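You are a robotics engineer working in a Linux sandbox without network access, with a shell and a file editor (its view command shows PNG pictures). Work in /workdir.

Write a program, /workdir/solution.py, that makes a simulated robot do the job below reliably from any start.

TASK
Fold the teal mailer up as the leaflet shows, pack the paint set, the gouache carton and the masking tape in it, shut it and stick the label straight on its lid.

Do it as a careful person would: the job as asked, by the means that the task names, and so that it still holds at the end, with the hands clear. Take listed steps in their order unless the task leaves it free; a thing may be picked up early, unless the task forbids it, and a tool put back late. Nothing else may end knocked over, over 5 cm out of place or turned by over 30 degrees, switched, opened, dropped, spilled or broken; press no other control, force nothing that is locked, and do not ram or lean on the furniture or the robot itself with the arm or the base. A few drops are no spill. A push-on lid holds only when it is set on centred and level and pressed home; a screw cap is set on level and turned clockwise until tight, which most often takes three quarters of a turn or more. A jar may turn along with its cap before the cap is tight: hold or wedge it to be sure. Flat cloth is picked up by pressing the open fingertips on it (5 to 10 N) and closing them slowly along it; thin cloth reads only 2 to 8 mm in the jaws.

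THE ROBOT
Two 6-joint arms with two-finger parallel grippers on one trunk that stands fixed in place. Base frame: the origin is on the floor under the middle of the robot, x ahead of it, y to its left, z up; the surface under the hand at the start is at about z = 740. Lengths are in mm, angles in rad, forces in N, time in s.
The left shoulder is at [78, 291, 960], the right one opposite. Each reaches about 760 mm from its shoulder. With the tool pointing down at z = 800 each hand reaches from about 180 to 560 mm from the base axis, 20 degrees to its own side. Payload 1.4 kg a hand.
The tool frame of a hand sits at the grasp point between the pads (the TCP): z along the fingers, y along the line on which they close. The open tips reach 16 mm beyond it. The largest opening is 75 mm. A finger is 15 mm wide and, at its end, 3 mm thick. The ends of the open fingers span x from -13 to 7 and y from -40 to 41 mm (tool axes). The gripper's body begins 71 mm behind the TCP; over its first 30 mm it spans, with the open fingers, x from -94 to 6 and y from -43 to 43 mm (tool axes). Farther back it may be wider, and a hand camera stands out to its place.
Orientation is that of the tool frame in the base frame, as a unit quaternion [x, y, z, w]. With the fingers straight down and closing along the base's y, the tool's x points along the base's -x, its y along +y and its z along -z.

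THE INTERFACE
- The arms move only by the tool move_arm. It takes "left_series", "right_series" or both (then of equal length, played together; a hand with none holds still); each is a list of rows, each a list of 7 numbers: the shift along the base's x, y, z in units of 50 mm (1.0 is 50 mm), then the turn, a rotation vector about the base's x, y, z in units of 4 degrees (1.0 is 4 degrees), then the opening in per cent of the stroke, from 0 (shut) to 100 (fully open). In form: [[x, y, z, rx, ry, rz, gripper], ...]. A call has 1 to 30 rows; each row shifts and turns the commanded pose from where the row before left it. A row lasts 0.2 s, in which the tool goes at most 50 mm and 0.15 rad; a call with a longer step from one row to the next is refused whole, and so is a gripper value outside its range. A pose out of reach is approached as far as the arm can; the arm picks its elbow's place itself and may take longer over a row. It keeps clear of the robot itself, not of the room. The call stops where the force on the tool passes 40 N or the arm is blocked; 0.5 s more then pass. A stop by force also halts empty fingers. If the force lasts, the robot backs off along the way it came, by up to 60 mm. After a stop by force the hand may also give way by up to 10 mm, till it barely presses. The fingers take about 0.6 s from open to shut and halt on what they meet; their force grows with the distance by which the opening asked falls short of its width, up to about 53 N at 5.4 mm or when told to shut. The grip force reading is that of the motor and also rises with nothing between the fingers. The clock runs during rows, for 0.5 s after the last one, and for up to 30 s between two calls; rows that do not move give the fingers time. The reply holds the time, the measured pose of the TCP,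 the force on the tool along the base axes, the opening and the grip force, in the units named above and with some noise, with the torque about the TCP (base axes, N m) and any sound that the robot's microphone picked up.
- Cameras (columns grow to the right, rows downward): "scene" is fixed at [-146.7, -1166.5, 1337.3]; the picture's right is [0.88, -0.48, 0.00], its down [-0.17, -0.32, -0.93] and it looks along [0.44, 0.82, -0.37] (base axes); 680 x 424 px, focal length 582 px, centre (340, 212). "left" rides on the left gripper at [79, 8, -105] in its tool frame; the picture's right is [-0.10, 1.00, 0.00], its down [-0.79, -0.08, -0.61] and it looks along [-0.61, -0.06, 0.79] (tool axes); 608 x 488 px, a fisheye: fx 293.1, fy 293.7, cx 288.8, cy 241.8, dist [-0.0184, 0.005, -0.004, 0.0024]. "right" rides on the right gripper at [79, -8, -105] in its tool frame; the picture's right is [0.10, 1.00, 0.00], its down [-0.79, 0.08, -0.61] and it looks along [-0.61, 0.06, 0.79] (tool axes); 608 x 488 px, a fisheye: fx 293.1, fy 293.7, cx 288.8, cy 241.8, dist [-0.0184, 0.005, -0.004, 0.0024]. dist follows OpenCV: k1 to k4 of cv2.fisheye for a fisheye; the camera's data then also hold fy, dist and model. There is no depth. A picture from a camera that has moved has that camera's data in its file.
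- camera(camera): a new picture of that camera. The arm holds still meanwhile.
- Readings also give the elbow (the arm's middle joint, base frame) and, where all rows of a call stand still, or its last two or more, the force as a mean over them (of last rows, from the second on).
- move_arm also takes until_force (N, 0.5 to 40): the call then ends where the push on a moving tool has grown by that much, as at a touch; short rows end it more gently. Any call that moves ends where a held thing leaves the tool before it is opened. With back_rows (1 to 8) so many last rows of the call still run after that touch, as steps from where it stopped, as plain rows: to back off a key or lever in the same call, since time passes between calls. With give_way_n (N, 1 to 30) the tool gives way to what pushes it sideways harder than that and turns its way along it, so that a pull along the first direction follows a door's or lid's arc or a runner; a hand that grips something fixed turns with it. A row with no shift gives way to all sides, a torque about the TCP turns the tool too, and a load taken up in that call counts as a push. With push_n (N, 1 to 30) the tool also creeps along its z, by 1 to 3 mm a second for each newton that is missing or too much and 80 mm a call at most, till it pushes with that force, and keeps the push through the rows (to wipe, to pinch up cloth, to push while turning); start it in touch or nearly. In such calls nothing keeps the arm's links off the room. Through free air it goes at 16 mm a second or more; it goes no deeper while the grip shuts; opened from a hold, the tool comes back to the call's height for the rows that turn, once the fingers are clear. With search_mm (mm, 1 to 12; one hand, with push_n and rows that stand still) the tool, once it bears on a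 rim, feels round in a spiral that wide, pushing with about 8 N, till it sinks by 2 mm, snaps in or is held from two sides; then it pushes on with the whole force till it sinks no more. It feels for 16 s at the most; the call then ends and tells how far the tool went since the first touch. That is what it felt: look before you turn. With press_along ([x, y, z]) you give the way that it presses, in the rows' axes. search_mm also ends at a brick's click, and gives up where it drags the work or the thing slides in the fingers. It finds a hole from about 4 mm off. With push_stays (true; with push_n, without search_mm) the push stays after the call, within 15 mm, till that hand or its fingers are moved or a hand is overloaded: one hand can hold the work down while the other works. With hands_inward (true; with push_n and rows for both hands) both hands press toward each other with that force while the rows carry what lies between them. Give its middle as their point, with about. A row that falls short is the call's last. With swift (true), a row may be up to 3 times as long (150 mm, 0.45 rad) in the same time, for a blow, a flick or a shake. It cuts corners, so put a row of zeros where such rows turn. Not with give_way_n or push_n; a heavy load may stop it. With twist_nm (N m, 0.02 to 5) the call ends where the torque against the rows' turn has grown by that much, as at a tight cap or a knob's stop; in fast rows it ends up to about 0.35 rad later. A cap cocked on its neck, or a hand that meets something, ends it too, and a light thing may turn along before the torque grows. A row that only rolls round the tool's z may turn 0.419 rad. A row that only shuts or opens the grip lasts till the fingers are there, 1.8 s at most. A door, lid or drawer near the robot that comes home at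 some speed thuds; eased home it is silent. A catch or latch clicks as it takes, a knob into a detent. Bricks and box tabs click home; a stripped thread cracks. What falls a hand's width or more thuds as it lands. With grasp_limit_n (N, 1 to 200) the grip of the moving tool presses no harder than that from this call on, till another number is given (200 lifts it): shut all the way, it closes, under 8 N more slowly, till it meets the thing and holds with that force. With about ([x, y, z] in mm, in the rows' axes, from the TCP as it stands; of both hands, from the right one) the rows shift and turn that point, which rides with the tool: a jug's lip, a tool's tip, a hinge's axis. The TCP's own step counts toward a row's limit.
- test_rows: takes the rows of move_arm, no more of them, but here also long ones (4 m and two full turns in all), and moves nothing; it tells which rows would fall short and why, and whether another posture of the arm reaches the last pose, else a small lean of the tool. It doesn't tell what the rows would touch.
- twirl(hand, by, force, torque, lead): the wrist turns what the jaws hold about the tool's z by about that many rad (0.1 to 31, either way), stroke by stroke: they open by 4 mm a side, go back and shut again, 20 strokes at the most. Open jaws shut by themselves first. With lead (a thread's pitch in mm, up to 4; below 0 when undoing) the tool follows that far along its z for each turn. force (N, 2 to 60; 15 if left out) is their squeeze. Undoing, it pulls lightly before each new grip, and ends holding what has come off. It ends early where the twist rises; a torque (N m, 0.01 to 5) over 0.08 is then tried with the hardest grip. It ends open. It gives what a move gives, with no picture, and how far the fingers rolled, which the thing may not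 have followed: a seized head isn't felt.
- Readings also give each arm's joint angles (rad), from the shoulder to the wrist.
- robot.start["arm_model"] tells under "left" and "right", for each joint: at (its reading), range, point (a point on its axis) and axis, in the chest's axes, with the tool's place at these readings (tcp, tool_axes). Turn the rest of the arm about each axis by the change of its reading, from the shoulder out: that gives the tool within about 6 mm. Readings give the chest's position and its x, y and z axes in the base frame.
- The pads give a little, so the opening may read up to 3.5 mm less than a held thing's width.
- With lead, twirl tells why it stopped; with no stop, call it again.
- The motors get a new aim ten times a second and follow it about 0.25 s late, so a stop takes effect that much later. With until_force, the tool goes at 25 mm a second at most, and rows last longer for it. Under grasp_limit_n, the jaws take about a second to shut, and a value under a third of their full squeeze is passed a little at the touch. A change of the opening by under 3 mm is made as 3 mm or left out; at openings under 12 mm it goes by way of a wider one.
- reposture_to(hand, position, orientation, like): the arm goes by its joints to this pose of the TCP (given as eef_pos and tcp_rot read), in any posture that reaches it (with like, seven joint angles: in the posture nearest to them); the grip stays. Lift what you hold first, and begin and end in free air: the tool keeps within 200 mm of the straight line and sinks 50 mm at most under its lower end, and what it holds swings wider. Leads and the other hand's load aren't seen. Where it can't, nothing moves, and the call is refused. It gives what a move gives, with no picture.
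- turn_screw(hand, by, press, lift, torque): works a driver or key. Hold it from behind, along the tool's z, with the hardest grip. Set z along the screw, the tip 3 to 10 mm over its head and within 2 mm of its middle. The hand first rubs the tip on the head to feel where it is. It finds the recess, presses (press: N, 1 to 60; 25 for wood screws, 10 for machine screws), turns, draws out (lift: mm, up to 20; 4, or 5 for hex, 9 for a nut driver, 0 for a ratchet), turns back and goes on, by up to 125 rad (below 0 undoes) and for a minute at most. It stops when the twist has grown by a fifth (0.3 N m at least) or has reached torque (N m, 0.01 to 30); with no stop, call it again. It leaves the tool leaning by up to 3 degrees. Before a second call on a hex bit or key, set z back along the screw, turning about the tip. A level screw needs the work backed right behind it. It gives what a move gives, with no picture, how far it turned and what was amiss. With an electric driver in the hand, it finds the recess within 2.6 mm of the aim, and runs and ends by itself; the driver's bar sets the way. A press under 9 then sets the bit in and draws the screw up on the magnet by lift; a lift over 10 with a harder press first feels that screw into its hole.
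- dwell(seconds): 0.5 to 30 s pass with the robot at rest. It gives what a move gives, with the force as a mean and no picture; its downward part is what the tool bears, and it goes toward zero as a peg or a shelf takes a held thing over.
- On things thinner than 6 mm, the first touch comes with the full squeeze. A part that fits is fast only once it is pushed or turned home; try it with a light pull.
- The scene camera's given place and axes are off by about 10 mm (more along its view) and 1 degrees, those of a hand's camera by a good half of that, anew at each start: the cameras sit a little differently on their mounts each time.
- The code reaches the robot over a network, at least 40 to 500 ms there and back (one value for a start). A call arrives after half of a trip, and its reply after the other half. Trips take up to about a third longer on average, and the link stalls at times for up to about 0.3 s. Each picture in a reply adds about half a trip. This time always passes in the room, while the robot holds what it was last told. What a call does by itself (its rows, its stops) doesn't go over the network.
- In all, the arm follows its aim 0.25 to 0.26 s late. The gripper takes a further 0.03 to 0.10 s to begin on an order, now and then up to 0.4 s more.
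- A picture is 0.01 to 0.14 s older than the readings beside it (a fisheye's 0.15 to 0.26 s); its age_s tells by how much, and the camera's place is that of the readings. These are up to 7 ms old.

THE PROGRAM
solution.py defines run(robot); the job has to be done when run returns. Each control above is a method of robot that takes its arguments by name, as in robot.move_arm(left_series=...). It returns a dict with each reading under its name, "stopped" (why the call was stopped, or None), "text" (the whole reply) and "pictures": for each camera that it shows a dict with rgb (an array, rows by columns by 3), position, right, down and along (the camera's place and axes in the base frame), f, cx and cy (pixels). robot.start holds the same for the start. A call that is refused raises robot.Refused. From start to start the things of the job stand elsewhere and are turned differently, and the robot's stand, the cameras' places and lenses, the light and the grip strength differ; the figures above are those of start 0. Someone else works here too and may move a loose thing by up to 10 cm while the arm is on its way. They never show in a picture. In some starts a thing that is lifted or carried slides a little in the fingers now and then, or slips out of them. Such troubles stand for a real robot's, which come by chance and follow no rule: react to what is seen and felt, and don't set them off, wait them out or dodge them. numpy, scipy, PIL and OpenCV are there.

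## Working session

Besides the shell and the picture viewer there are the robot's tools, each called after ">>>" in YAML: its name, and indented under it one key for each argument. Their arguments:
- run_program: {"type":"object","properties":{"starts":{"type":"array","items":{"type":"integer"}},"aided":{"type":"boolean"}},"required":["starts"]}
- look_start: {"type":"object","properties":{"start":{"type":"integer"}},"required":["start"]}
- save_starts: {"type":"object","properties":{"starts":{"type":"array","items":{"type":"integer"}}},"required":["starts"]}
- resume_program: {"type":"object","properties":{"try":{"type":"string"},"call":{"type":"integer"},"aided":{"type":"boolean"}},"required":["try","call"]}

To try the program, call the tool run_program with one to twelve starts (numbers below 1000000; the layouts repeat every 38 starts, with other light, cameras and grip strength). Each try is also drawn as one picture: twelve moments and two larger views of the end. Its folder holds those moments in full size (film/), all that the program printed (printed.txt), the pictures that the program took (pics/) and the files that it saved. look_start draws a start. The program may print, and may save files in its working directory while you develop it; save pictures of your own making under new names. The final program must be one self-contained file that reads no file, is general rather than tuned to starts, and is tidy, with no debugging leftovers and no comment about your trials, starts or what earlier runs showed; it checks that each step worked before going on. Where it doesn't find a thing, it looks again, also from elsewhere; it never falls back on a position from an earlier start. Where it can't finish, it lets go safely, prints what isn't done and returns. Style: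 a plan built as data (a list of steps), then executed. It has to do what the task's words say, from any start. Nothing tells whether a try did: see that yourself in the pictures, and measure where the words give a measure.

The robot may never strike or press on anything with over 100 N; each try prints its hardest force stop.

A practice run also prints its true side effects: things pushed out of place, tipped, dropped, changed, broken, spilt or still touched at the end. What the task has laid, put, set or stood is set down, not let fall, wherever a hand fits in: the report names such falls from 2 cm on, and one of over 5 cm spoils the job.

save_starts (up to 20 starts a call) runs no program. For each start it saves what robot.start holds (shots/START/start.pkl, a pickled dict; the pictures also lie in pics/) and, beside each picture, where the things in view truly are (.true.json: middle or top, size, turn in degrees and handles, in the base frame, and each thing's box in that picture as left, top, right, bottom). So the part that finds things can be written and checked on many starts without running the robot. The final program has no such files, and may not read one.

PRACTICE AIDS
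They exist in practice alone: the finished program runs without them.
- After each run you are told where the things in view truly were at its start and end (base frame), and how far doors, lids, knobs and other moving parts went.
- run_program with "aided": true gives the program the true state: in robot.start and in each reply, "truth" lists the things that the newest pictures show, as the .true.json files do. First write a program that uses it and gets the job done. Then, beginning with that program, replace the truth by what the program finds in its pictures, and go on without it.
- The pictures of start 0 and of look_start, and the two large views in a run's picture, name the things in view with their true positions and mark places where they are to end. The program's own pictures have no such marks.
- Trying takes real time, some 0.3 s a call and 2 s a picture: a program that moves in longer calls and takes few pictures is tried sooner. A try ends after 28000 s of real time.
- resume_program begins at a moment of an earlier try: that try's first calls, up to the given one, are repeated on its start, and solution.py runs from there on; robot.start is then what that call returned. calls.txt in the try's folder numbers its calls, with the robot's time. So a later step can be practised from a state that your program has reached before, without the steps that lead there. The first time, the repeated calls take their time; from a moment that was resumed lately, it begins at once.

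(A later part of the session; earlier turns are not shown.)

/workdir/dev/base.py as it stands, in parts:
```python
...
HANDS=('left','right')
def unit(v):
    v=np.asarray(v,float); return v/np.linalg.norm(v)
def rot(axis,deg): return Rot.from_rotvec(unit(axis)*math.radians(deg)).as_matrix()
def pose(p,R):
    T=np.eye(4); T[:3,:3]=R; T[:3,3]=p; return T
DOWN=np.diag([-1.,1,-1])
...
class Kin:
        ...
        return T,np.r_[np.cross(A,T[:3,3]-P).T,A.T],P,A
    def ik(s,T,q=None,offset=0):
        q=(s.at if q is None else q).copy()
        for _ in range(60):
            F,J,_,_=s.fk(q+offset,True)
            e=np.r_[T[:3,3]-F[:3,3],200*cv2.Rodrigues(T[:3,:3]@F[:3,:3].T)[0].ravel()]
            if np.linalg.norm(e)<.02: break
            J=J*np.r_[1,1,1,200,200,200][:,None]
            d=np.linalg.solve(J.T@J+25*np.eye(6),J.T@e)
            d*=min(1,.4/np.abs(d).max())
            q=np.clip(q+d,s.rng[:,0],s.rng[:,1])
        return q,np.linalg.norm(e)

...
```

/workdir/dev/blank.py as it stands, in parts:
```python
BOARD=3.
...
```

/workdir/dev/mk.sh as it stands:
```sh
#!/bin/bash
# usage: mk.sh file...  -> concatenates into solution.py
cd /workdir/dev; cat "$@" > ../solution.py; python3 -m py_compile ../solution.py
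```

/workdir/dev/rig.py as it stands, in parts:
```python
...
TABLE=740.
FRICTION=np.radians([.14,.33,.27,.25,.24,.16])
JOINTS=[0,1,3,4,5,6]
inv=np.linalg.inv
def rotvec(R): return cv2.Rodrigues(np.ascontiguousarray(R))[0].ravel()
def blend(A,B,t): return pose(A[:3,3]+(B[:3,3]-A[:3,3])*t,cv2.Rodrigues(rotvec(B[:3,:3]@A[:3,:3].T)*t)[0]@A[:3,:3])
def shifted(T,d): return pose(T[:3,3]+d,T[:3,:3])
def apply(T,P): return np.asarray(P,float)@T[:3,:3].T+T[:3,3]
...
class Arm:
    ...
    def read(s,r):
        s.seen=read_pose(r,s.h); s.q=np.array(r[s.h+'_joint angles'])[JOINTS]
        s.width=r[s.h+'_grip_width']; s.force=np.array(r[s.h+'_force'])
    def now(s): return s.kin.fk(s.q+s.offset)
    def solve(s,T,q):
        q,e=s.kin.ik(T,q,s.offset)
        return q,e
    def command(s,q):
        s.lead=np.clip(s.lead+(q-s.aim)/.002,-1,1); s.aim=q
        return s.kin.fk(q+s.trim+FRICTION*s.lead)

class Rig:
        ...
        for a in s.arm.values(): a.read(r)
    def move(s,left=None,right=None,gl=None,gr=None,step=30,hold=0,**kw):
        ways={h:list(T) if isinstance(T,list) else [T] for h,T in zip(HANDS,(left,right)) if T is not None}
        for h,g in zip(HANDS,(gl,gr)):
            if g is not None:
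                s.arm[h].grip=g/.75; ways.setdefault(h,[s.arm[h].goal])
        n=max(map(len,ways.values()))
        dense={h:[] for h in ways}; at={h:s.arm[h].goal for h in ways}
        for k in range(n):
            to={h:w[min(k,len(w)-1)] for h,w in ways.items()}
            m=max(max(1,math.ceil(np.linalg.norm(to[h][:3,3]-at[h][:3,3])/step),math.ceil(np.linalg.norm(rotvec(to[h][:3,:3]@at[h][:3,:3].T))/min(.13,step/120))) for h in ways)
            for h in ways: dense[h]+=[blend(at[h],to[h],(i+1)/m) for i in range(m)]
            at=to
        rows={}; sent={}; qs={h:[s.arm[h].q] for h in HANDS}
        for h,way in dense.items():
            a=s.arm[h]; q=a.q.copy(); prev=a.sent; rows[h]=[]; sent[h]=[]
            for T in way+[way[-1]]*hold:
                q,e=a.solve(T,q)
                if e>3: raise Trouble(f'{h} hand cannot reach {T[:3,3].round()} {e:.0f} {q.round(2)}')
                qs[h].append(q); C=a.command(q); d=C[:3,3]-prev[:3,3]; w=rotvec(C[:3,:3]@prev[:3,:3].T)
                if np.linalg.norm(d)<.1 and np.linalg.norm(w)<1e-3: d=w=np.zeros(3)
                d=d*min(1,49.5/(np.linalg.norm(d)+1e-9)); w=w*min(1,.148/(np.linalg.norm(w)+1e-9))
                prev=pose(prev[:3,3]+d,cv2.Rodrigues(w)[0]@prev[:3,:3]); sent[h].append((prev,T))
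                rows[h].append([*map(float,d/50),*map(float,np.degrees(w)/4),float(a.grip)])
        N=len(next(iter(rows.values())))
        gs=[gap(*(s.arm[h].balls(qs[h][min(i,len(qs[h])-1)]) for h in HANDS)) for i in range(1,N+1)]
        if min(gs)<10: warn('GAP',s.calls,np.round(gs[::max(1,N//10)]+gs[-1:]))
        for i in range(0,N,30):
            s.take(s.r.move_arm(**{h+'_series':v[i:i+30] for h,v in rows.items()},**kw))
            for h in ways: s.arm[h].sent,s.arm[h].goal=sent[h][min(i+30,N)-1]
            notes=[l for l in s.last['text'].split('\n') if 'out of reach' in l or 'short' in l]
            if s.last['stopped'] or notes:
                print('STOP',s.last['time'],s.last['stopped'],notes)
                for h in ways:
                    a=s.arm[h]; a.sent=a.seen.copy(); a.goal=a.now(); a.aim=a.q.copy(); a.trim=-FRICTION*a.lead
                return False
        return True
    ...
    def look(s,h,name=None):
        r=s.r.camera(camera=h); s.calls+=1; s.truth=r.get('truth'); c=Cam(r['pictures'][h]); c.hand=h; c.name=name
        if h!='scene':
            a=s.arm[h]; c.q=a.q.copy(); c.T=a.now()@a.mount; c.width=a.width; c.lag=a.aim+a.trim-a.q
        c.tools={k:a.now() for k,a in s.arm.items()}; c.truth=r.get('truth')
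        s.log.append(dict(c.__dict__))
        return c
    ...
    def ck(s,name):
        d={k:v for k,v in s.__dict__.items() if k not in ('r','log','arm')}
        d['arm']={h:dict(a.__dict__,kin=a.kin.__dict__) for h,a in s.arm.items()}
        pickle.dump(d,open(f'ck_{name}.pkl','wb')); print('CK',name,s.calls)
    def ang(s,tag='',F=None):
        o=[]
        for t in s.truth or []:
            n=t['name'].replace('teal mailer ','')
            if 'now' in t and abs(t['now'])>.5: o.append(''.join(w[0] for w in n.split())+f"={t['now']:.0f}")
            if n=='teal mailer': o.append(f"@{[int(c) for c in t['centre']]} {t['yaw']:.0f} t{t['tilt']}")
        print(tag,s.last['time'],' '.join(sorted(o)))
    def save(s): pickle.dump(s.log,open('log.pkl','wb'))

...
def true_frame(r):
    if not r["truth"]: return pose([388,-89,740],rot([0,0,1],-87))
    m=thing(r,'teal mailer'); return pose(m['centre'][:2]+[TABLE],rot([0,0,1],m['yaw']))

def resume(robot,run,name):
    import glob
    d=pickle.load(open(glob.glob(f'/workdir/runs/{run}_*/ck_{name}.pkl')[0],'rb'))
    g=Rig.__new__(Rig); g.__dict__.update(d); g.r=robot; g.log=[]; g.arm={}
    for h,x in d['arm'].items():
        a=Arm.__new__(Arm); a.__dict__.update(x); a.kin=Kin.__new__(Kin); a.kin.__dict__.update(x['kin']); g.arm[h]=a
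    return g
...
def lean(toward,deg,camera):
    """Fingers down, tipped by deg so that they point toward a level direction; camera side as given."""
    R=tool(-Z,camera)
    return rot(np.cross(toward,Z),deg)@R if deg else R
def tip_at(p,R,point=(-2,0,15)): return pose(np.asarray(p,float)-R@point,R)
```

```bash
cd /workdir/dev; cat > model.py <<'E'

def both_sides(half): return half+[(-x,y) for x,y in half[::-1]]
def die_cut():
    """name: (parent, point on the crease, way from the crease to the free edge, outline), all on the flat blank."""
    P={'base':(None,None,None,both_sides([(93.2,-56.5),(93.2,56.5)])),
       'front':('base',(0,-56.5),(0,-1),both_sides([(5.5,-101.6),(9.5,-105.5),(10.9,-111),(89.9,-111),(89.9,-56.5)])),
       'back':('base',(0,56.5),(0,1),both_sides([(89.9,56.5),(89.9,111.7)])),
       'lid':('back',(0,111.7),(0,1),both_sides([(82,111.7),(82,221)])),
       'flap':('lid',(0,221),(0,1),both_sides([(77,221),(77,248),(74.5,258),(68.5,264),(60,267.5)]))}
    ear=[(89.9,59),(137.7,59),(141.9,63.5),(141.9,93.3),(117.5,107.3),(89.9,109.4)]
    for s in (1,-1):
        for name,parent,x,shape in (('front ear','front',89.9,[(x,-y) for x,y in ear[::-1]]),('back ear','back',89.9,ear),
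                ('wing','lid',82,[(82,113),(89.9,115.5),(103,123),(112,133.5),(127.5,159.5),(127.5,198),(82,213.5)]),
                ('outer','base',93.2,[(93.2,-57),(148.3,-57),(148.3,57),(93.2,57)]),
                ('top',('outer',s),148.3,[(148.3,-53.8),(155.1,-53.8),(155.1,53.8),(148.3,53.8)]),
                ('inner',('top',s),155.1,[(155.1,-53.8),(208,-50.4),(208,50.4),(155.1,53.8)])):
            P[name,s]=(parent,(s*x,0),(s,0),[(s*a,b) for a,b in shape][::s])
    return P
PANELS=die_cut()
def panel_frame(name,angles):
    """Carries points of the flat blank to where they lie with the creases at these angles."""
    parent,at,out,_=PANELS[name]
    if parent is None: return np.eye(4)
    R=rot((out[1],-out[0],0),angles.get(name,0)); p=np.r_[at,BOARD/2]
    return panel_frame(parent,angles)@pose(p-R@p,R)
def level(deg): return np.array([math.cos(math.radians(deg)),math.sin(math.radians(deg)),0])
def hand(toward,tilt,camera,s=1):
    """Tool axes from bearings in degrees; s=-1 mirrors them left to right."""
    m=np.array([s,1,1]); return lean(level(toward)*m,tilt,level(camera)*m)
E
cat > work.py <<'E'
SIDE={1:'right',-1:'left'}
NAMES={'front wall':'front','back wall':'back','lid':'lid','tuck flap':'flap'}
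for s_,n_ in SIDE.items():
    for k_,v_ in {'front ear':'front ear','back ear':'back ear','lid wing':'wing','outer wall':'outer','wall top':'top','inner wall':'inner'}.items(): NAMES[n_+' '+k_]=(v_,s_)
class Work:
    def __init__(s,g):
        s.g=g; g.__dict__.setdefault('A',{})
    def sync(s,tag='',cam=None,show=True):
        g=s.g
        if cam: g.look(cam,tag)
        for t in g.truth or []:
            n=t['name'].replace('teal mailer ','')
            if n in NAMES and 'now' in t: g.A[NAMES[n]]=t['now']
            if n=='teal mailer': g.F=true_frame({'truth':g.truth})
        if show: g.ang(tag)
    def at(s,p,R,pt=(-2,0,15)): return s.g.F@tip_at(p,R,pt)
    def tip(s,h,pt=(-2,0,15)): return apply(inv(s.g.F)@s.g.arm[h].now(),pt)
    def go(s,h,T,over=None,grip=None,back=45):
        """Rise, cross over and come down along the fingers to T."""
        a=s.g.arm[h]; T0=a.goal; pre=shifted(T,-T[:3,2]*back)
        z=max(T0[2,3],pre[2,3],TABLE+(over or 0))
        way=[shifted(T0,[0,0,z-T0[2,3]]),shifted(pre,[0,0,z-pre[2,3]]),pre]
        s.g.move(**{h:way,'g'+h[0]:grip},step=40); s.g.move(**{h:T},step=15,hold=1)
    def away(s,h,d=60):
        T=s.g.arm[h].goal; s.g.move(**{h:shifted(T,-T[:3,2]*d)},step=20)
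    def hold(s,h,p,R,press=25,over=100):
        s.go(h,s.at([*p,12],R),over,0); s.g.move(**{h:s.at([*p,3-press],R)},step=10,hold=1)
    def unhold(s,h,up=90):
        T=s.g.arm[h].goal; s.g.move(**{h:shifted(T,[0,0,TABLE+up-T[2,3]])},step=15)
    def drag(s,h,p,d):
        g=s.g; a=g.arm[h]; r=unit(np.r_[p[:2],0]+np.r_[d,0]/2-[60,300*a.side,0]); R=lean(r,5,-r); d=np.r_[d,0.]
        T=lambda z:tip_at([*p[:2],TABLE+z],R)
        s.go(h,T(12),90,0); g.move(**{h:T(-6)},step=8,hold=1)
        tip=lambda:apply(a.now(),[-2,0,15])*[1,1,0]
        goal=tip()+d; cmd=d+unit(d)*8
        for _ in range(4):
            g.move(**{h:shifted(T(-6),cmd)},step=15,hold=1); e=goal-tip(); print('drag',e)
            if np.linalg.norm(e)<3: break
            cmd=cmd+e
        here=tip()-np.r_[p[:2],0]
        g.move(**{h:[shifted(T(-6),here),shifted(T(60),here)]},step=15)
    def pry(s,h,edge,out,L,push,top,camera,along=0,over=80):
        g=s.g; a=g.arm[h]; edge=np.r_[edge,0.]; n=np.r_[out,0.]; w=60
        R0=rot(n,along)@lean(-n,0,camera); pt=(-2,np.sign(R0[:,1]@n)*w/2,15)
        def at(ang,push,dz=0):
            c,si=math.cos(math.radians(ang)),math.sin(math.radians(ang))
            return s.at(edge-n*L+n*(L*c-push)+Z*(L*si+dz),rot(np.cross(-n,Z),8+ang/2)@R0,pt)
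        s.go(h,at(0,-5,12),over,w); s.sync('pry',h)
        g.move(**{h:at(0,-4,-3)},step=8,hold=1)
        g.move(**{h:at(0,push,-3)},step=10,hold=1); print('in',s.tip(h,pt),a.force)
        g.move(**{h:[at(k,push) for k in np.linspace(0,top,6)[1:]]},step=20); print('up',s.tip(h,pt),a.force); s.sync('up')
        g.move(**{h:at(top,-35)},hold=2); s.sync('free')
E
cat > e12.py <<'E'
def run(robot):
    g=resume(robot,'024','a'); w=Work(g); w.sync()
    g.move(left=pose([330,200,900],DOWN))
    w.drag('right',apply(g.F,[0,0,0]),[-45,15]); w.sync('dragged')
    w.hold('left',[-45,175],hand(45,22,225)); w.sync('held','left')
    w.pry('right',[127.5,178],[1,0],45,22,48,-Y,0)
    g.ck('wing')
    w.unhold('left'); w.hold('left',[-20,-30],hand(70,25,180)); w.sync('held','left')
    R=hand(180,45,270)
    def arc(th,x,r): return w.at(apply(panel_frame('back',{'back':th}),[x,56.5+r,-5]),R)
    w.go('right',w.at([145,178,4],R),60,0); g.move(right=w.at([115,178,3],R),step=10,hold=1); w.sync('under','right')
    for th,x,r in ((10,100,121),(25,80,118),(45,70,105),(70,70,80),(90,70,65),(108,70,62)):
        g.move(right=arc(th,x,r),step=20); print(w.tip('right'),(inv(g.F)@arc(th,x,r))[:3,3]); w.sync(th)
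    g.look('scene'); w.sync()
    g.move(right=[arc(85,70,62),arc(70,110,62)],hold=2); w.sync('free')
    g.ck('back'); g.save()
E
./mk.sh base.py blank.py rig.py model.py work.py e12.py; python3 dry.py
```

```text
GAP 47 [ 6.  0. -5. -9. -9. -9.]
GAP 48 [-11. -12. -13. -14. -14. -14.]Traceback (most recent call last):
  File "/workdir/dev/dry.py", line 32, in <module>
    ns['run'](m); print('dry ok',round(m.t))
    ~~~~~~~~~^^^
  File "solution.py", line 400, in run
    w.pry('right',[127.5,178],[1,0],45,22,48,-Y,0)
    ~~~~~^^^^^^^^^^^^^^^^^^^^^^^^^^^^^^^^^^^^^^^^^
  File "solution.py", line 390, in pry
    s.go(h,at(0,-5,12),over,w); s.sync('pry',h)
    ~~~~^^^^^^^^^^^^^^^^^^^^^^
  File "solution.py", line 365, in go
    s.g.move(**{h:way,'g'+h[0]:grip},step=40); s.g.move(**{h:T},step=15,hold=1)
    ~~~~~~~~^^^^^^^^^^^^^^^^^^^^^^^^^^^^^^^^^
  File "solution.py", line 194, in move
    if e>3: raise Trouble(f'{h} hand cannot reach {T[:3,3].round()} {e:.0f} {q.round(2)}')
            ^^^^^^^^^^^^^^^^^^^^^^^^^^^^^^^^^^^^^^^^^^^^^^^^^^^^^^^^^^^^^^^^^^^^^^^^^^^^^^
Trouble: right hand cannot reach [ 528. -134.  820.] 4 [0.3 1.3 0.4 1.4 1.4 0.1]
```

```bash
cd /workdir/dev; python3 - <<'E'
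s=open('base.py').read()
s=s.replace("def ik(s,T,q=None,offset=0):","def ik(s,T,q=None,offset=0,lever=200,margin=0):")
s=s.replace("""        for _ in range(60):
            F,J,_,_=s.fk(q+offset,True)
            e=np.r_[T[:3,3]-F[:3,3],200*cv2.Rodrigues(T[:3,:3]@F[:3,:3].T)[0].ravel()]
            if np.linalg.norm(e)<.02: break
            J=J*np.r_[1,1,1,200,200,200][:,None]
            d=np.linalg.solve(J.T@J+25*np.eye(6),J.T@e)
            d*=min(1,.4/np.abs(d).max())
            q=np.clip(q+d,s.rng[:,0],s.rng[:,1])
""","""        lo,hi=s.rng[:,0]+margin,s.rng[:,1]-margin
        for _ in range(50):
            F,J,_,_=s.fk(q+offset,True)
            e=np.r_[T[:3,3]-F[:3,3],lever*cv2.Rodrigues(T[:3,:3]@F[:3,:3].T)[0].ravel()]
            if np.linalg.norm(e)<.02: break
            J=J*np.r_[1,1,1,lever,lever,lever][:,None]
            for _ in range(2):
                d=np.linalg.solve(J.T@J+25*np.eye(6),J.T@e)
                J=J*~(((q<=lo)&(d<0))|((q>=hi)&(d>0)))
            if np.abs(d).max()<1e-5: break
            q=np.clip(q+d*min(1,.4/np.abs(d).max()),lo,hi)
""")
open('base.py','w').write(s)
s=open('work.py').read()
s=s.replace("""        way=[shifted(T0,[0,0,z-T0[2,3]]),shifted(pre,[0,0,z-pre[2,3]]),pre]
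""","""        near=lambda T,q:a.kin.ik(T,q,a.offset,40,.03)[0]
        fk=lambda q:a.kin.fk(q+a.offset)
        q0=a.aim; q3=near(T,a.kin.at); q1=near(shifted(T0,[0,0,z-T0[2,3]]),q0); q2=near(shifted(pre,[0,0,z-pre[2,3]]),q3); q3=near(pre,q3)
        way=[]
        for u,v in ((q0,q1),(q1,q2),(q2,q3)):
            n=max(1,math.ceil(max(np.linalg.norm(fk(u)[:3,3]-fk(v)[:3,3])/36,np.linalg.norm(rotvec(fk(u)[:3,:3]@fk(v)[:3,:3].T))/.11,np.abs(u-v).max()/.15)))
            way+=[fk(u+(v-u)*(i+1)/n) for i in range(n)]
""")
s=s.replace("shifted(T(60),here)]},step=15)","shifted(T(60),here)]},step=15); g.F=shifted(g.F,d)")
s=s.replace("    def away(","    def park(s,h,over=150): s.go(h,pose([290,s.g.arm[h].side*260,TABLE+over],DOWN),over,back=0)\n    def away(")
s=s.replace("T=s.g.arm[h].goal; s.g.move(**{h:shifted(T,[0,0,TABLE+up-T[2,3]])},step=15)","a=s.g.arm[h]; T=a.now(); s.g.move(**{h:[T,shifted(T,[0,0,20])]},step=15)")
open('work.py','w').write(s)
s=open('e12.py').read()
s=s.replace("w.sync('dragged')","w.sync('dragged'); w.park('right')")
open('e12.py','w').write(s)
E
./mk.sh base.py blank.py rig.py model.py work.py e12.py; python3 dry.py
```

```text
dry ok 56
```

>>> resume_program:
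  try: "024_start13"
  call: 39
  aided: true

```text
start 13: the program crashed; ended at 97 s after 19 calls; force stops 0; side effects: pc mailer lid is still touched; picture: runs/025_start13/film.png
truly, at the start (base frame, mm): teal mailer middle [388.0, -89.0, 741.0], turned -87.0 degrees; paint set middle [575.0, 148.0, 750.0], turned 70.0 degrees; teal mailer inside top [392.0, -88.0, 743.0], turned -87.0 degrees; gouache carton middle [302.0, 331.0, 751.0], turned -3.0 degrees; masking tape middle [435.0, 272.0, 749.0], turned -115.0 degrees; label middle [300.0, -432.0, 815.0], turned -77.0 degrees; teal mailer right outer wall middle [394.0, -209.0, 741.0], turned to -0.0 degrees (shut 90.0, open 0.0); teal mailer right front ear middle [311.0, -208.0, 741.0], turned to -0.0 degrees (shut 90.0, open 0.0); teal mailer right wall top middle [396.0, -240.0, 741.0], turned to 0.0 degrees (shut 90.0, open 0.0); teal mailer front wall middle [304.0, -93.0, 741.0], turned to 0.0 degrees (shut 90.0, open 0.0); teal mailer right inner wall middle [398.0, -271.0, 741.0], turned to 0.0 degrees (shut 90.0, open 0.0); teal mailer right back ear middle [476.0, -199.0, 741.0], turned to 0.0 degrees (shut 90.0, open 0.0); teal mailer back wall middle [472.0, -84.0, 741.0], turned to -0.0 degrees (shut 90.0, open 0.0); teal mailer left front ear middle [299.0, 22.0, 741.0], turned to -0.0 degrees (shut 90.0, open 0.0); teal mailer left outer wall middle [381.0, 32.0, 741.0], turned to -0.0 degrees (shut 90.0, open 0.0); teal mailer right lid wing middle [561.0, -181.0, 741.0], turned to 0.0 degrees (shut 90.0, open 0.0)
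truly, at the end (base frame, mm): teal mailer middle [356.0, -38.0, 742.0], turned -89.0 degrees; paint set middle [575.0, 148.0, 750.0], turned 70.0 degrees; teal mailer inside top [360.0, -38.0, 743.0], turned -89.0 degrees; gouache carton middle [302.0, 331.0, 751.0], turned -3.0 degrees; masking tape middle [435.0, 272.0, 749.0], turned -115.0 degrees; label middle [300.0, -432.0, 815.0], turned -77.0 degrees; teal mailer right lid wing middle [526.0, -137.0, 742.0], turned to 0.0 degrees (shut 90.0, open 0.0); teal mailer lid middle [522.0, -35.0, 741.0], turned to 0.0 degrees (shut 90.0, open 0.0); teal mailer left lid wing middle [522.0, 67.0, 742.0], turned to 0.0 degrees (shut 90.0, open 0.0); teal mailer tuck flap middle [601.0, -34.0, 741.0], turned to 0.0 degrees (shut 90.0, open 0.0); teal mailer right back ear middle [441.0, -151.0, 742.0], turned to 0.0 degrees (shut 90.0, open 0.0); teal mailer back wall middle [440.0, -37.0, 741.0], turned to -0.0 degrees (shut 90.0, open 0.0); teal mailer left back ear middle [436.0, 78.0, 742.0], turned to 0.0 degrees (shut 90.0, open 0.0); teal mailer right outer wall middle [358.0, -159.0, 742.0], turned to 0.0 degrees (shut 90.0, open 0.0); teal mailer right wall top middle [359.0, -190.0, 742.0], turned to 0.0 degrees (shut 90.0, open 0.0); teal mailer left outer wall middle [354.0, 83.0, 742.0], turned to 0.0 degrees (shut 90.0, open 0.0)
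truly, parts that move: teal mailer right outer wall turns from 90 (shut) to 0 (open) degrees: -0 at the start, -0 to -0 on the way, 0 at the end; teal mailer right front ear turns from 90 (shut) to 0 (open) degrees: -0 at the start, -0 to -0 on the way, 0 at the end; teal mailer right wall top turns from 90 (shut) to 0 (open) degrees: 0 at the start, 0 to 0 on the way, 0 at the end; teal mailer front wall turns from 90 (shut) to 0 (open) degrees: 0 at the start, 0 to 0 on the way, 0 at the end; teal mailer right inner wall turns from 90 (shut) to 0 (open) degrees: 0 at the start, 0 to 0 on the way, 0 at the end; teal mailer right back ear turns from 90 (shut) to 0 (open) degrees: 0 at the start, 0 to 0 on the way, 0 at the end; teal mailer back wall turns from 90 (shut) to 0 (open) degrees: -0 at the start, -0 to -0 on the way, -0 at the end; teal mailer left front ear turns from 90 (shut) to 0 (open) degrees: -0 at the start, -0 to -0 on the way, 0 at the end
 62.2 @[381, -46, 742] -88 t0
drag [-13.1  -5.2   0. ]
drag [-2.1 -5.7  0. ]
drag [ 0.5 -3.9  0. ]
drag [ 1.6 -2.1  0. ]
dragged 77.9 @[355, -38, 742] -89 t0
held 88.6 @[356, -38, 742] -89 t0
pry 95.1 @[356, -38, 742] -89 t0
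Traceback (most recent call last):
  File "solution.py", line 410, in run
    w.pry('right',[127.5,178],[1,0],45,22,48,-Y,0)
    ~~~~~^^^^^^^^^^^^^^^^^^^^^^^^^^^^^^^^^^^^^^^^^
  File "solution.py", line 402, in pry
    g.move(**{h:at(0,push,-3)},step=10,hold=1); print('in',s.tip(h,pt),a.force)
    ~~~~~~^^^^^^^^^^^^^^^^^^^^^^^^^^^^^^^^^^^^
  File "solution.py", line 197, in move
    if e>3: raise Trouble(f'{h} hand cannot reach {T[:3,3].round()} {e:.0f} {q.round(2)}')
            ^^^^^^^^^^^^^^^^^^^^^^^^^^^^^^^^^^^^^^^^^^^^^^^^^^^^^^^^^^^^^^^^^^^^^^^^^^^^^^
<run_path>.Trouble: right hand cannot reach [ 533. -113.  756.] 14 [0.3 1.5 0.3 1.3 1.4 0.3]
```

```bash
cd /workdir/dev; python3 - <<'E'
s=open('work.py').read()
s=s.replace("g.move(**{h:T(-6)},step=8,hold=1)","g.move(**{h:T(-14)},step=8,hold=1)").replace("shifted(T(-6),cmd)","shifted(T(-14),cmd)").replace("shifted(T(-6),here)","shifted(T(-14),here)").replace("unit(d)*8","unit(d)*20").replace("s.go(h,T(12),90,0)","s.go(h,T(12),90,30)")
open('work.py','w').write(s)
s=open('e12.py').read()
s=s.replace("w.pry('right',[127.5,178],[1,0],45,22,48,-Y,0)","w.pry('right',[120,146.5],[.859,-.512],44,22,50,-Y*.859-X*.512,0)").replace("[-45,175],hand(45,22,225)","[-40,170],hand(30,28,225)")
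s=s.replace("[145,178,4]","[145,170,4]").replace("[115,178,3]","[115,170,3]").replace("(10,100,121),(25,80,118),(45,70,105)","(10,100,114),(25,80,112),(45,70,105)")
open('e12.py','w').write(s)
E
./mk.sh base.py blank.py rig.py model.py work.py e12.py; python3 dry.py
```

```text
dry ok 57
```

>>> resume_program:
  try: "024_start13"
  call: 39
  aided: true

```text
start 13: the program ran to its end; ended at 126 s after 39 calls; force stops 0; side effects: pc mailer is still touched; picture: runs/026_start13/film.png
truly, at the start (base frame, mm): teal mailer middle [388.0, -89.0, 741.0], turned -87.0 degrees; paint set middle [575.0, 148.0, 750.0], turned 70.0 degrees; teal mailer inside top [392.0, -88.0, 743.0], turned -87.0 degrees; gouache carton middle [302.0, 331.0, 751.0], turned -3.0 degrees; masking tape middle [435.0, 272.0, 749.0], turned -115.0 degrees; label middle [300.0, -432.0, 815.0], turned -77.0 degrees; teal mailer right outer wall middle [394.0, -209.0, 741.0], turned to -0.0 degrees (shut 90.0, open 0.0); teal mailer right front ear middle [311.0, -208.0, 741.0], turned to -0.0 degrees (shut 90.0, open 0.0); teal mailer right wall top middle [396.0, -240.0, 741.0], turned to 0.0 degrees (shut 90.0, open 0.0); teal mailer front wall middle [304.0, -93.0, 741.0], turned to 0.0 degrees (shut 90.0, open 0.0); teal mailer right inner wall middle [398.0, -271.0, 741.0], turned to 0.0 degrees (shut 90.0, open 0.0); teal mailer right back ear middle [476.0, -199.0, 741.0], turned to 0.0 degrees (shut 90.0, open 0.0); teal mailer back wall middle [472.0, -84.0, 741.0], turned to -0.0 degrees (shut 90.0, open 0.0); teal mailer left front ear middle [299.0, 22.0, 741.0], turned to -0.0 degrees (shut 90.0, open 0.0); teal mailer left outer wall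 middle [381.0, 32.0, 741.0], turned to -0.0 degrees (shut 90.0, open 0.0); teal mailer right lid wing middle [561.0, -181.0, 741.0], turned to 0.0 degrees (shut 90.0, open 0.0)
truly, at the end (base frame, mm): teal mailer middle [360.0, -37.0, 741.0], turned -88.0 degrees; paint set middle [575.0, 148.0, 750.0], turned 70.0 degrees; teal mailer inside top [364.0, -37.0, 743.0], turned -88.0 degrees; gouache carton middle [302.0, 331.0, 751.0], turned -3.0 degrees; masking tape middle [435.0, 272.0, 749.0], turned -115.0 degrees; teal mailer front wall middle [277.0, -40.0, 742.0], turned to 0.0 degrees (shut 90.0, open 0.0); teal mailer right back ear middle [447.0, -148.0, 742.0], turned to 0.0 degrees (shut 90.0, open 0.0); teal mailer left outer wall middle [355.0, 84.0, 742.0], turned to 0.0 degrees (shut 90.0, open 0.0); teal mailer left front ear middle [273.0, 75.0, 742.0], turned to 0.0 degrees (shut 90.0, open 0.0); teal mailer right outer wall middle [365.0, -158.0, 742.0], turned to 0.0 degrees (shut 90.0, open 0.0); teal mailer right lid wing middle [532.0, -132.0, 742.0], turned to -0.0 degrees (shut 90.0, open 0.0); teal mailer right wall top middle [366.0, -189.0, 742.0], turned to -0.0 degrees (shut 90.0, open 0.0); teal mailer back wall middle [444.0, -33.0, 742.0], turned to 0.0 degrees (shut 90.0, open 0.0); teal mailer right inner wall middle [367.0, -219.0, 742.0], turned to -0.0 degrees (shut 90.0, open 0.0); teal mailer left wall top middle [354.0, 115.0, 742.0], turned to 0.0 degrees (shut 90.0, open 0.0); teal mailer right front ear middle [282.0, -155.0, 742.0], turned to 0.0 degrees (shut 90.0, open 0.0)
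truly, parts that move: teal mailer right outer wall turns from 90 (shut) to 0 (open) degrees: -0 at the start, -0 to -0 on the way, 0 at the end; teal mailer right front ear turns from 90 (shut) to 0 (open) degrees: -0 at the start, -0 to -0 on the way, 0 at the end; teal mailer right wall top turns from 90 (shut) to 0 (open) degrees: 0 at the start, 0 to 0 on the way, -0 at the end; teal mailer front wall turns from 90 (shut) to 0 (open) degrees: 0 at the start, 0 to 0 on the way, 0 at the end; teal mailer right inner wall turns from 90 (shut) to 0 (open) degrees: 0 at the start, 0 to 0 on the way, -0 at the end; teal mailer right back ear turns from 90 (shut) to 0 (open) degrees: 0 at the start, 0 to 0 on the way, 0 at the end; teal mailer back wall turns from 90 (shut) to 0 (open) degrees: -0 at the start, -0 to -0 on the way, 0 at the end; teal mailer left front ear turns from 90 (shut) to 0 (open) degrees: -0 at the start, -0 to -0 on the way, 0 at the end
 62.2 @[381, -46, 742] -88 t0
drag [-13.6  -9.8   0. ]
drag [ -4.6 -11.3   0. ]
drag [ 0.8 -8.9  0. ]
drag [ 3.7 -4.2  0. ]
dragged 78.7 @[348, -32, 742] -89 t0
held 89.8 @[352, -34, 742] -89 t0
pry 95.2 @[352, -34, 742] -89 t0
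in [116.1 148.8   1. ] [-3.1 -3.   0.7]
up [ 88.3 165.4  33.9] [ 1.3 -0.6 -0.2]
up 100.1 @[353, -35, 742] -89 t0
free 101.6 @[353, -35, 742] -89 t0
CK wing 61
held 109.8 @[359, -37, 741] -89 t0
under 116.3 @[360, -37, 741] -88 t0
[ 98.  171.1  15.7] [110.6 167.9  25.5]
10 117.9 @[360, -37, 741] -88 t0
[ 79.9 159.9  40.5] [ 90.6 158.8  53.5]
25 119.2 @[360, -37, 741] -88 t0
[ 69.4 136.   70.4] [ 80.6 133.3  81.8]
45 120.3 @[360, -37, 741] -88 t0
[69.8 89.9 74.5] [80.6 88.  85.1]
70 121.6 @[360, -37, 741] -88 t0
[69.4 62.  66. ] [80.6 61.  77.1]
90 122.7 @[360, -37, 741] -88 t0
[69.9 43.4 62. ] [80.6 41.5 73.1]
108 123.7 @[360, -37, 741] -88 t0
 123.7 @[360, -37, 741] -88 t0
free 125.7 @[360, -37, 741] -88 t0
CK back 78
```

```bash
cd /workdir/dev; cat > e13.py <<'E'
def run(robot):
    g=resume(robot,'024','a'); w=Work(g); w.sync(); rng=np.random.default_rng(1); out=[]
    w.park('left')
    h='right'; a=g.arm[h]
    for p,R in (([330,-290],DOWN),([480,-290],hand(0,25,180)),([380,-280],hand(90,30,180)),([300,-290],hand(90,20,270))):
        w.go(h,tip_at([*p,TABLE+10],R),120,0)
        for i in range(9):
            z=-rng.uniform(10,35); d=rng.uniform(-1,1,2)*-z*.6
            g.move(right=tip_at([p[0]+d[0],p[1]+d[1],TABLE+z],rot(Z,rng.uniform(-5,5))@R),step=12,hold=3)
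            qc=a.kin.ik(a.sent,a.q)[0]; J=a.kin.fk(a.q,True)[1]*np.r_[.001,.001,.001,1,1,1][:,None]
            out.append((qc-a.q-a.trim,-J.T@np.r_[a.force,g.last['right_ft_torque']],apply(a.now(),[-2,0,15]),a.force))
        w.unhold(h)
    e=np.array([o[0] for o in out]); t=np.array([o[1] for o in out])
    for j in range(6):
        k=np.polyfit(e[:,j],t[:,j],1); print(j,k.round(2).tolist(),np.std(t[:,j]-np.polyval(k,e[:,j])).round(3),np.ptp(t[:,j]).round(2))
    print(np.array([[o[2][2]-TABLE,o[3][2]] for o in out]).T)
E
./mk.sh base.py blank.py rig.py model.py work.py e13.py
```

```text
(no output)
```

>>> resume_program:
  try: "024_start13"
  call: 39
  aided: true

```text
start 13: the program ran to its end; ended at 153 s after 50 calls; force stops 4, the hardest at 52 N; side effects: none; picture: runs/027_start13/film.png
truly, at the start (base frame, mm): teal mailer middle [388.0, -89.0, 741.0], turned -87.0 degrees; paint set middle [575.0, 148.0, 750.0], turned 70.0 degrees; teal mailer inside top [392.0, -88.0, 743.0], turned -87.0 degrees; gouache carton middle [302.0, 331.0, 751.0], turned -3.0 degrees; masking tape middle [435.0, 272.0, 749.0], turned -115.0 degrees; label middle [300.0, -432.0, 815.0], turned -77.0 degrees; teal mailer right outer wall middle [394.0, -209.0, 741.0], turned to -0.0 degrees (shut 90.0, open 0.0); teal mailer right front ear middle [311.0, -208.0, 741.0], turned to -0.0 degrees (shut 90.0, open 0.0); teal mailer right wall top middle [396.0, -240.0, 741.0], turned to 0.0 degrees (shut 90.0, open 0.0); teal mailer front wall middle [304.0, -93.0, 741.0], turned to 0.0 degrees (shut 90.0, open 0.0); teal mailer right inner wall middle [398.0, -271.0, 741.0], turned to 0.0 degrees (shut 90.0, open 0.0); teal mailer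 right back ear middle [476.0, -199.0, 741.0], turned to 0.0 degrees (shut 90.0, open 0.0); teal mailer back wall middle [472.0, -84.0, 741.0], turned to -0.0 degrees (shut 90.0, open 0.0); teal mailer left front ear middle [299.0, 22.0, 741.0], turned to -0.0 degrees (shut 90.0, open 0.0); teal mailer left outer wall middle [381.0, 32.0, 741.0], turned to -0.0 degrees (shut 90.0, open 0.0); teal mailer right lid wing middle [561.0, -181.0, 741.0], turned to 0.0 degrees (shut 90.0, open 0.0)
truly, at the end (base frame, mm): teal mailer middle [381.0, -46.0, 742.0], turned -88.0 degrees; paint set middle [575.0, 148.0, 750.0], turned 70.0 degrees; teal mailer inside top [385.0, -46.0, 743.0], turned -88.0 degrees; gouache carton middle [302.0, 331.0, 751.0], turned -3.0 degrees; masking tape middle [435.0, 272.0, 749.0], turned -115.0 degrees; label middle [300.0, -432.0, 815.0], turned -77.0 degrees; teal mailer right inner wall middle [387.0, -228.0, 742.0], turned to 0.0 degrees (shut 90.0, open 0.0); label feeder middle [349.0, -421.0, 777.0], turned -77.0 degrees; teal mailer right wall top middle [386.0, -198.0, 742.0], turned to 0.0 degrees (shut 90.0, open 0.0); teal mailer right front ear middle [302.0, -163.0, 742.0], turned to 0.0 degrees (shut 90.0, open 0.0); teal mailer right outer wall middle [385.0, -167.0, 742.0], turned to 0.0 degrees (shut 90.0, open 0.0); teal mailer left inner wall middle [375.0, 136.0, 742.0], turned to 0.0 degrees (shut 90.0, open 0.0); teal mailer right back ear middle [467.0, -158.0, 742.0], turned to 0.0 degrees (shut 90.0, open 0.0); teal mailer left wall top middle [376.0, 106.0, 742.0], turned to 0.0 degrees (shut 90.0, open 0.0); teal mailer left front ear middle [295.0, 66.0, 742.0], turned to 0.0 degrees (shut 90.0, open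 0.0); teal mailer left outer wall middle [377.0, 75.0, 742.0], turned to 0.1 degrees (shut 90.0, open 0.0)
truly, parts that move: teal mailer right outer wall turns from 90 (shut) to 0 (open) degrees: -0 at the start, -0 to -0 on the way, 0 at the end; teal mailer right front ear turns from 90 (shut) to 0 (open) degrees: -0 at the start, -0 to -0 on the way, 0 at the end; teal mailer right wall top turns from 90 (shut) to 0 (open) degrees: 0 at the start, 0 to 0 on the way, 0 at the end; teal mailer front wall turns from 90 (shut) to 0 (open) degrees: 0 at the start, 0 to 0 on the way, 0 at the end; teal mailer right inner wall turns from 90 (shut) to 0 (open) degrees: 0 at the start, 0 to 0 on the way, 0 at the end; teal mailer right back ear turns from 90 (shut) to 0 (open) degrees: 0 at the start, 0 to 0 on the way, 0 at the end; teal mailer back wall turns from 90 (shut) to 0 (open) degrees: -0 at the start, -0 to -0 on the way, -0 at the end; teal mailer left front ear turns from 90 (shut) to 0 (open) degrees: -0 at the start, -0 to -0 on the way, 0 at the end
 62.2 @[381, -46, 742] -88 t0
STOP 139.7 stopped in row 5 (right hand): the force on the tool passed its limit at 52 N (the readings are from after the stop); the commanded pose is now the measured one []
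STOP 144.2 stopped in row 2 (right hand): the force on the tool passed its limit at 42 N (the readings are from after the stop); the commanded pose is now the measured one []
STOP 148.7 stopped in row 2 (right hand): the force on the tool passed its limit at 48 N (the readings are from after the stop); the commanded pose is now the measured one []
STOP 150.2 stopped in row 4 (right hand): the force on the tool passed its limit at 48 N (the readings are from after the stop); the commanded pose is now the measured one []
0 [61.84, 0.12] 0.252 3.03
1 [80.12, -0.4] 0.7 10.3
2 [65.73, 0.18] 0.502 5.54
3 [10.47, -0.05] 0.352 2.51
4 [10.23, 0.01] 0.146 1.35
5 [8.09, -0.04] 0.083 0.61
[[-1.6 -0.9 -1.3 -1.7 -0.9 -1.8 -2.1 -0.8 -1.7  1.9  0.2  1.   2.   1.6  0.3  2.4  0.7  0.2 14.8 15.3 14.  13.1 15.4 17.3 18.5 14.9 15.4  4.  -0.4 -1.9  2.9 -1.7  0.7  3.1  4.1  1.2]
 [16.6 13.2 17.7 12.5  7.6 22.4 24.2  7.8 18.7  8.6 22.3 20.7  7.4 12.3 24.8  8.2 20.7 24.6 32.8 24.1 24.7 29.7 20.6 23.1 15.5 26.4 27.2  0.5 30.5 35.2  2.  36.  30.5  1.5  1.6 29. ]]
```

```bash
cd /workdir/dev; python3 - <<'E'
s=open('rig.py').read()
s=s.replace("JOINTS=[0,1,3,4,5,6]","JOINTS=[0,1,3,4,5,6]\nSTIFFNESS=np.array([80,80,80,10,10,10])*1000.\nTIP=np.array([-2,0,15.])")
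s=s.replace("""    def command(s,q):
        s.lead=np.clip(s.lead+(q-s.aim)/.002,-1,1); s.aim=q
        return s.kin.fk(q+s.trim+FRICTION*s.lead)""","""    push=np.zeros(3); point=TIP; bend=np.zeros(6)
    def command(s,q,push):
        T,J,_,_=s.kin.fk(q+s.offset,True)
        bend=J.T@np.r_[push,np.cross(T[:3,:3]@s.point,push)]/STIFFNESS
        s.lead=np.clip(s.lead+(q+bend-s.aim-s.bend)/.002,-1,1); s.aim=q; s.bend=bend
        return s.kin.fk(q+bend+s.trim+FRICTION*s.lead)""")
s=s.replace("def move(s,left=None,right=None,gl=None,gr=None,step=30,hold=0,**kw):","def move(s,left=None,right=None,gl=None,gr=None,fl=None,fr=None,step=30,hold=0,**kw):")
s=s.replace("        n=max(map(len,ways.values()))\n","""        pushes={}
        for h,f in zip(HANDS,(fl,fr)):
            if f is not None: ways.setdefault(h,[s.arm[h].goal])
            pushes[h]=np.atleast_2d(np.zeros(3) if f is None else f).astype(float)
        n=max(max(len(w),len(pushes[h])) for h,w in ways.items()); was={h:s.arm[h].push for h in ways}
""")
s=s.replace("""            m=max(max(1,""","""            f={h:pushes[h][min(k,len(pushes[h])-1)] for h in ways}
            m=max(max(1,math.ceil(np.linalg.norm(f[h]-was[h])/4),""")
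s=s.replace("dense[h]+=[blend(at[h],to[h],(i+1)/m) for i in range(m)]\n            at=to","dense[h]+=[(blend(at[h],to[h],(i+1)/m),was[h]+(f[h]-was[h])*(i+1)/m) for i in range(m)]\n            at=to; was=f")
s=s.replace("for T in way+[way[-1]]*hold:","for T,a.push in way+[way[-1]]*hold:").replace("C=a.command(q);","C=a.command(q,a.push);")
s=s.replace("a.aim=a.q.copy(); a.trim=-FRICTION*a.lead","a.aim=a.q.copy(); a.push=np.zeros(3); a.bend=np.zeros(6); a.resume=True")
open('rig.py','w').write(s)
s=open('work.py').read()
a=s.index("    def hold("); b=s.index("    def drag(")
s=s[:a]+'''    def do(s,h,T=None,f=None,grip=None,**kw):
        if f is not None: f=np.asarray(f,float)@s.g.F[:3,:3].T
        return s.g.move(**{h:T,'f'+h[0]:f,'g'+h[0]:grip},**kw)
    def hold(s,h,p,R,press=14,over=100):
        s.g.arm[h].point=TIP
        s.go(h,s.at([*p,14],R),over,0); s.do(h,s.at([*p,3],R),[[0,0,-1],[0,0,-press]],step=10,hold=1); print('hold',s.tip(h),s.g.arm[h].force)
    def unhold(s,h,up=20):
        T=s.g.arm[h].goal; s.do(h,[T,shifted(T,[0,0,up])],step=15)
'''+s[b:]
a=s.index("    def pry(")
s=s[:a]+'''    def pry(s,h,edge,out,L,push,top,camera,along=0,over=80,tilt=10):
        g=s.g; a=g.arm[h]; edge=np.r_[edge,0.]; n=np.r_[out,0.]; w=60
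        R0=rot(n,along)@lean(-n,0,camera); a.point=pt=np.array([-2,np.sign(R0[:,1]@n)*w/2,15])
        def at(ang,off=0,dz=0):
            c,si=math.cos(math.radians(ang)),math.sin(math.radians(ang))
            return s.at(edge-n*L+n*(L*c+off)+Z*(L*si+dz),rot(np.cross(-n,Z),tilt+ang/3)@R0,pt)
        s.go(h,at(0,5,12),over,w); s.sync('pry',h)
        s.do(h,at(0,4),[0,0,-2],step=8,hold=1); print('down',s.tip(h,pt),a.force)
        s.do(h,at(0,-3),[-n*2-Z*2,-n*push-Z*2.5],step=10,hold=1); print('in',s.tip(h,pt),a.force)
        ks=np.linspace(0,top,6)[1:]
        s.do(h,[at(k,-3) for k in ks],[-n*push*max(.15,1-k/55) for k in ks],step=20); print('up',s.tip(h,pt),a.force); s.sync('up')
        s.do(h,at(top,35),hold=2); s.sync('free'); a.point=TIP
'''
open('work.py','w').write(s)
s=open('e12.py').read()
s=s.replace("    w.hold('left',[-40","    g.ck('start')\n    w.hold('left',[-40").replace("44,22,50,","44,4.5,45,")
open('e12.py','w').write(s)
E
./mk.sh base.py blank.py rig.py model.py work.py e12.py; python3 dry.py
```

```text
dry ok 57
```

>>> resume_program:
  try: "024_start13"
  call: 39
  aided: true

```text
start 13: the program ran to its end; ended at 126 s after 39 calls; force stops 0; side effects: pc mailer is still touched; picture: runs/028_start13/film.png
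truly, at the start (base frame, mm): teal mailer middle [388.0, -89.0, 741.0], turned -87.0 degrees; paint set middle [575.0, 148.0, 750.0], turned 70.0 degrees; teal mailer inside top [392.0, -88.0, 743.0], turned -87.0 degrees; gouache carton middle [302.0, 331.0, 751.0], turned -3.0 degrees; masking tape middle [435.0, 272.0, 749.0], turned -115.0 degrees; label middle [300.0, -432.0, 815.0], turned -77.0 degrees; teal mailer right outer wall middle [394.0, -209.0, 741.0], turned to -0.0 degrees (shut 90.0, open 0.0); teal mailer right front ear middle [311.0, -208.0, 741.0], turned to -0.0 degrees (shut 90.0, open 0.0); teal mailer right wall top middle [396.0, -240.0, 741.0], turned to 0.0 degrees (shut 90.0, open 0.0); teal mailer front wall middle [304.0, -93.0, 741.0], turned to 0.0 degrees (shut 90.0, open 0.0); teal mailer right inner wall middle [398.0, -271.0, 741.0], turned to 0.0 degrees (shut 90.0, open 0.0); teal mailer right back ear middle [476.0, -199.0, 741.0], turned to 0.0 degrees (shut 90.0, open 0.0); teal mailer back wall middle [472.0, -84.0, 741.0], turned to -0.0 degrees (shut 90.0, open 0.0); teal mailer left front ear middle [299.0, 22.0, 741.0], turned to -0.0 degrees (shut 90.0, open 0.0); teal mailer left outer wall middle [381.0, 32.0, 741.0], turned to -0.0 degrees (shut 90.0, open 0.0); teal mailer right lid wing middle [561.0, -181.0, 741.0], turned to 0.0 degrees (shut 90.0, open 0.0)
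truly, at the end (base frame, mm): teal mailer middle [349.0, -31.0, 741.0], turned -88.0 degrees; paint set middle [575.0, 148.0, 750.0], turned 70.0 degrees; teal mailer inside top [353.0, -31.0, 743.0], turned -88.0 degrees; gouache carton middle [302.0, 331.0, 751.0], turned -3.0 degrees; masking tape middle [435.0, 272.0, 749.0], turned -115.0 degrees; teal mailer front wall middle [266.0, -34.0, 742.0], turned to 0.0 degrees (shut 90.0, open 0.0); teal mailer right back ear middle [436.0, -143.0, 742.0], turned to 0.0 degrees (shut 90.0, open 0.0); teal mailer left front ear middle [262.0, 80.0, 742.0], turned to 0.0 degrees (shut 90.0, open 0.0); teal mailer left outer wall middle [345.0, 90.0, 742.0], turned to 0.0 degrees (shut 90.0, open 0.0); teal mailer right outer wall middle [354.0, -152.0, 742.0], turned to 0.0 degrees (shut 90.0, open 0.0); teal mailer right lid wing middle [521.0, -127.0, 742.0], turned to 0.0 degrees (shut 90.0, open 0.0); teal mailer right wall top middle [355.0, -183.0, 742.0], turned to -0.0 degrees (shut 90.0, open 0.0); teal mailer right inner wall middle [356.0, -213.0, 742.0], turned to -0.0 degrees (shut 90.0, open 0.0); teal mailer back wall middle [433.0, -28.0, 742.0], turned to 0.0 degrees (shut 90.0, open 0.0); teal mailer left wall top middle [343.0, 121.0, 742.0], turned to 0.0 degrees (shut 90.0, open 0.0); teal mailer left back ear middle [428.0, 87.0, 742.0], turned to 0.0 degrees (shut 90.0, open 0.0)
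truly, parts that move: teal mailer right outer wall turns from 90 (shut) to 0 (open) degrees: -0 at the start, -0 to -0 on the way, 0 at the end; teal mailer right front ear turns from 90 (shut) to 0 (open) degrees: -0 at the start, -0 to -0 on the way, 0 at the end; teal mailer right wall top turns from 90 (shut) to 0 (open) degrees: 0 at the start, 0 to 0 on the way, -0 at the end; teal mailer front wall turns from 90 (shut) to 0 (open) degrees: 0 at the start, 0 to 0.1 on the way, 0 at the end; teal mailer right inner wall turns from 90 (shut) to 0 (open) degrees: 0 at the start, 0 to 0 on the way, -0 at the end; teal mailer right back ear turns from 90 (shut) to 0 (open) degrees: 0 at the start, 0 to 0 on the way, 0 at the end; teal mailer back wall turns from 90 (shut) to 0 (open) degrees: -0 at the start, -0 to -0 on the way, 0 at the end; teal mailer left front ear turns from 90 (shut) to 0 (open) degrees: -0 at the start, -0 to -0 on the way, 0 at the end
 62.2 @[381, -46, 742] -88 t0
drag [-14.2  -9.5   0. ]
drag [ -3.9 -11.5   0. ]
drag [ 1.1 -9.9  0. ]
drag [ 2.9 -5.5  0. ]
dragged 79.0 @[348, -31, 742] -89 t0
CK start 50
hold [-44.6 165.3   1.3] [ 1.1 -0.5 12.8]
held 90.2 @[348, -31, 742] -89 t0
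pry 95.4 @[348, -31, 742] -89 t0
down [124.9 140.    0.1] [-1.3 -0.2  5.6]
in [113.6 149.7   1.4] [-1.9 -4.9  2.2]
up [103.  156.4  32.7] [ 4.4  0.3 -0.9]
up 100.1 @[348, -31, 742] -88 t0
free 101.7 @[348, -31, 742] -88 t0
CK wing 61
hold [-24.2 -36.2   1.9] [-1.1  0.4 14.9]
held 110.6 @[349, -32, 741] -88 t0
under 116.6 @[349, -32, 741] -88 t0
[ 99.1 169.1  12.7] [110.6 167.9  25.5]
10 117.8 @[349, -31, 741] -88 t0
[ 80.  160.5  41.9] [ 90.6 158.8  53.5]
25 119.0 @[349, -31, 741] -88 t0
[ 69.3 134.   70.5] [ 80.6 133.3  81.8]
45 120.1 @[349, -31, 741] -88 t0
[69.5 89.6 74.3] [80.6 88.  85.1]
70 121.4 @[349, -31, 741] -88 t0
[69.5 63.1 66.1] [80.6 61.  77.1]
90 122.6 @[349, -31, 741] -88 t0
[70.  43.  62.3] [80.6 41.5 73.1]
108 123.5 @[349, -31, 741] -88 t0
 123.5 @[349, -31, 741] -88 t0
free 125.5 @[349, -31, 741] -88 t0
CK back 78
```

```bash
cd /workdir/dev; sed -n 50,62p ../runs/028*/calls.txt; cat > e13.py <<'E'
def run(robot):
    g=resume(robot,'028','start'); w=Work(g)
    w.hold('left',[-40,170],hand(30,28,225)); w.sync('held','left')
    w.pry('right',[120,146.5],[.859,-.512],44,4.5,45,-Y*.859-X*.512,0)
    g.save()
E
sed -i "s/print('down',s.tip(h,pt),a.force)/print('down',s.tip(h,pt),s.tip(h,pt*[1,-1,1]),a.force); g.look(h,'down')/; s/print('in',s.tip(h,pt),a.force)/print('in',s.tip(h,pt),s.tip(h,pt*[1,-1,1]),a.force); g.look(h,'in')/" work.py
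./mk.sh base.py blank.py rig.py model.py work.py e13.py
```

```text
50 83.0 s move_arm
51 86.4 s move_arm
52 88.1 s move_arm
53 90.2 s move_arm
54 90.4 s camera
55 93.9 s move_arm
56 95.4 s move_arm
57 95.6 s camera
58 97.1 s move_arm
59 98.4 s move_arm
60 100.1 s move_arm
61 101.7 s move_arm
62 103.6 s move_arm
```

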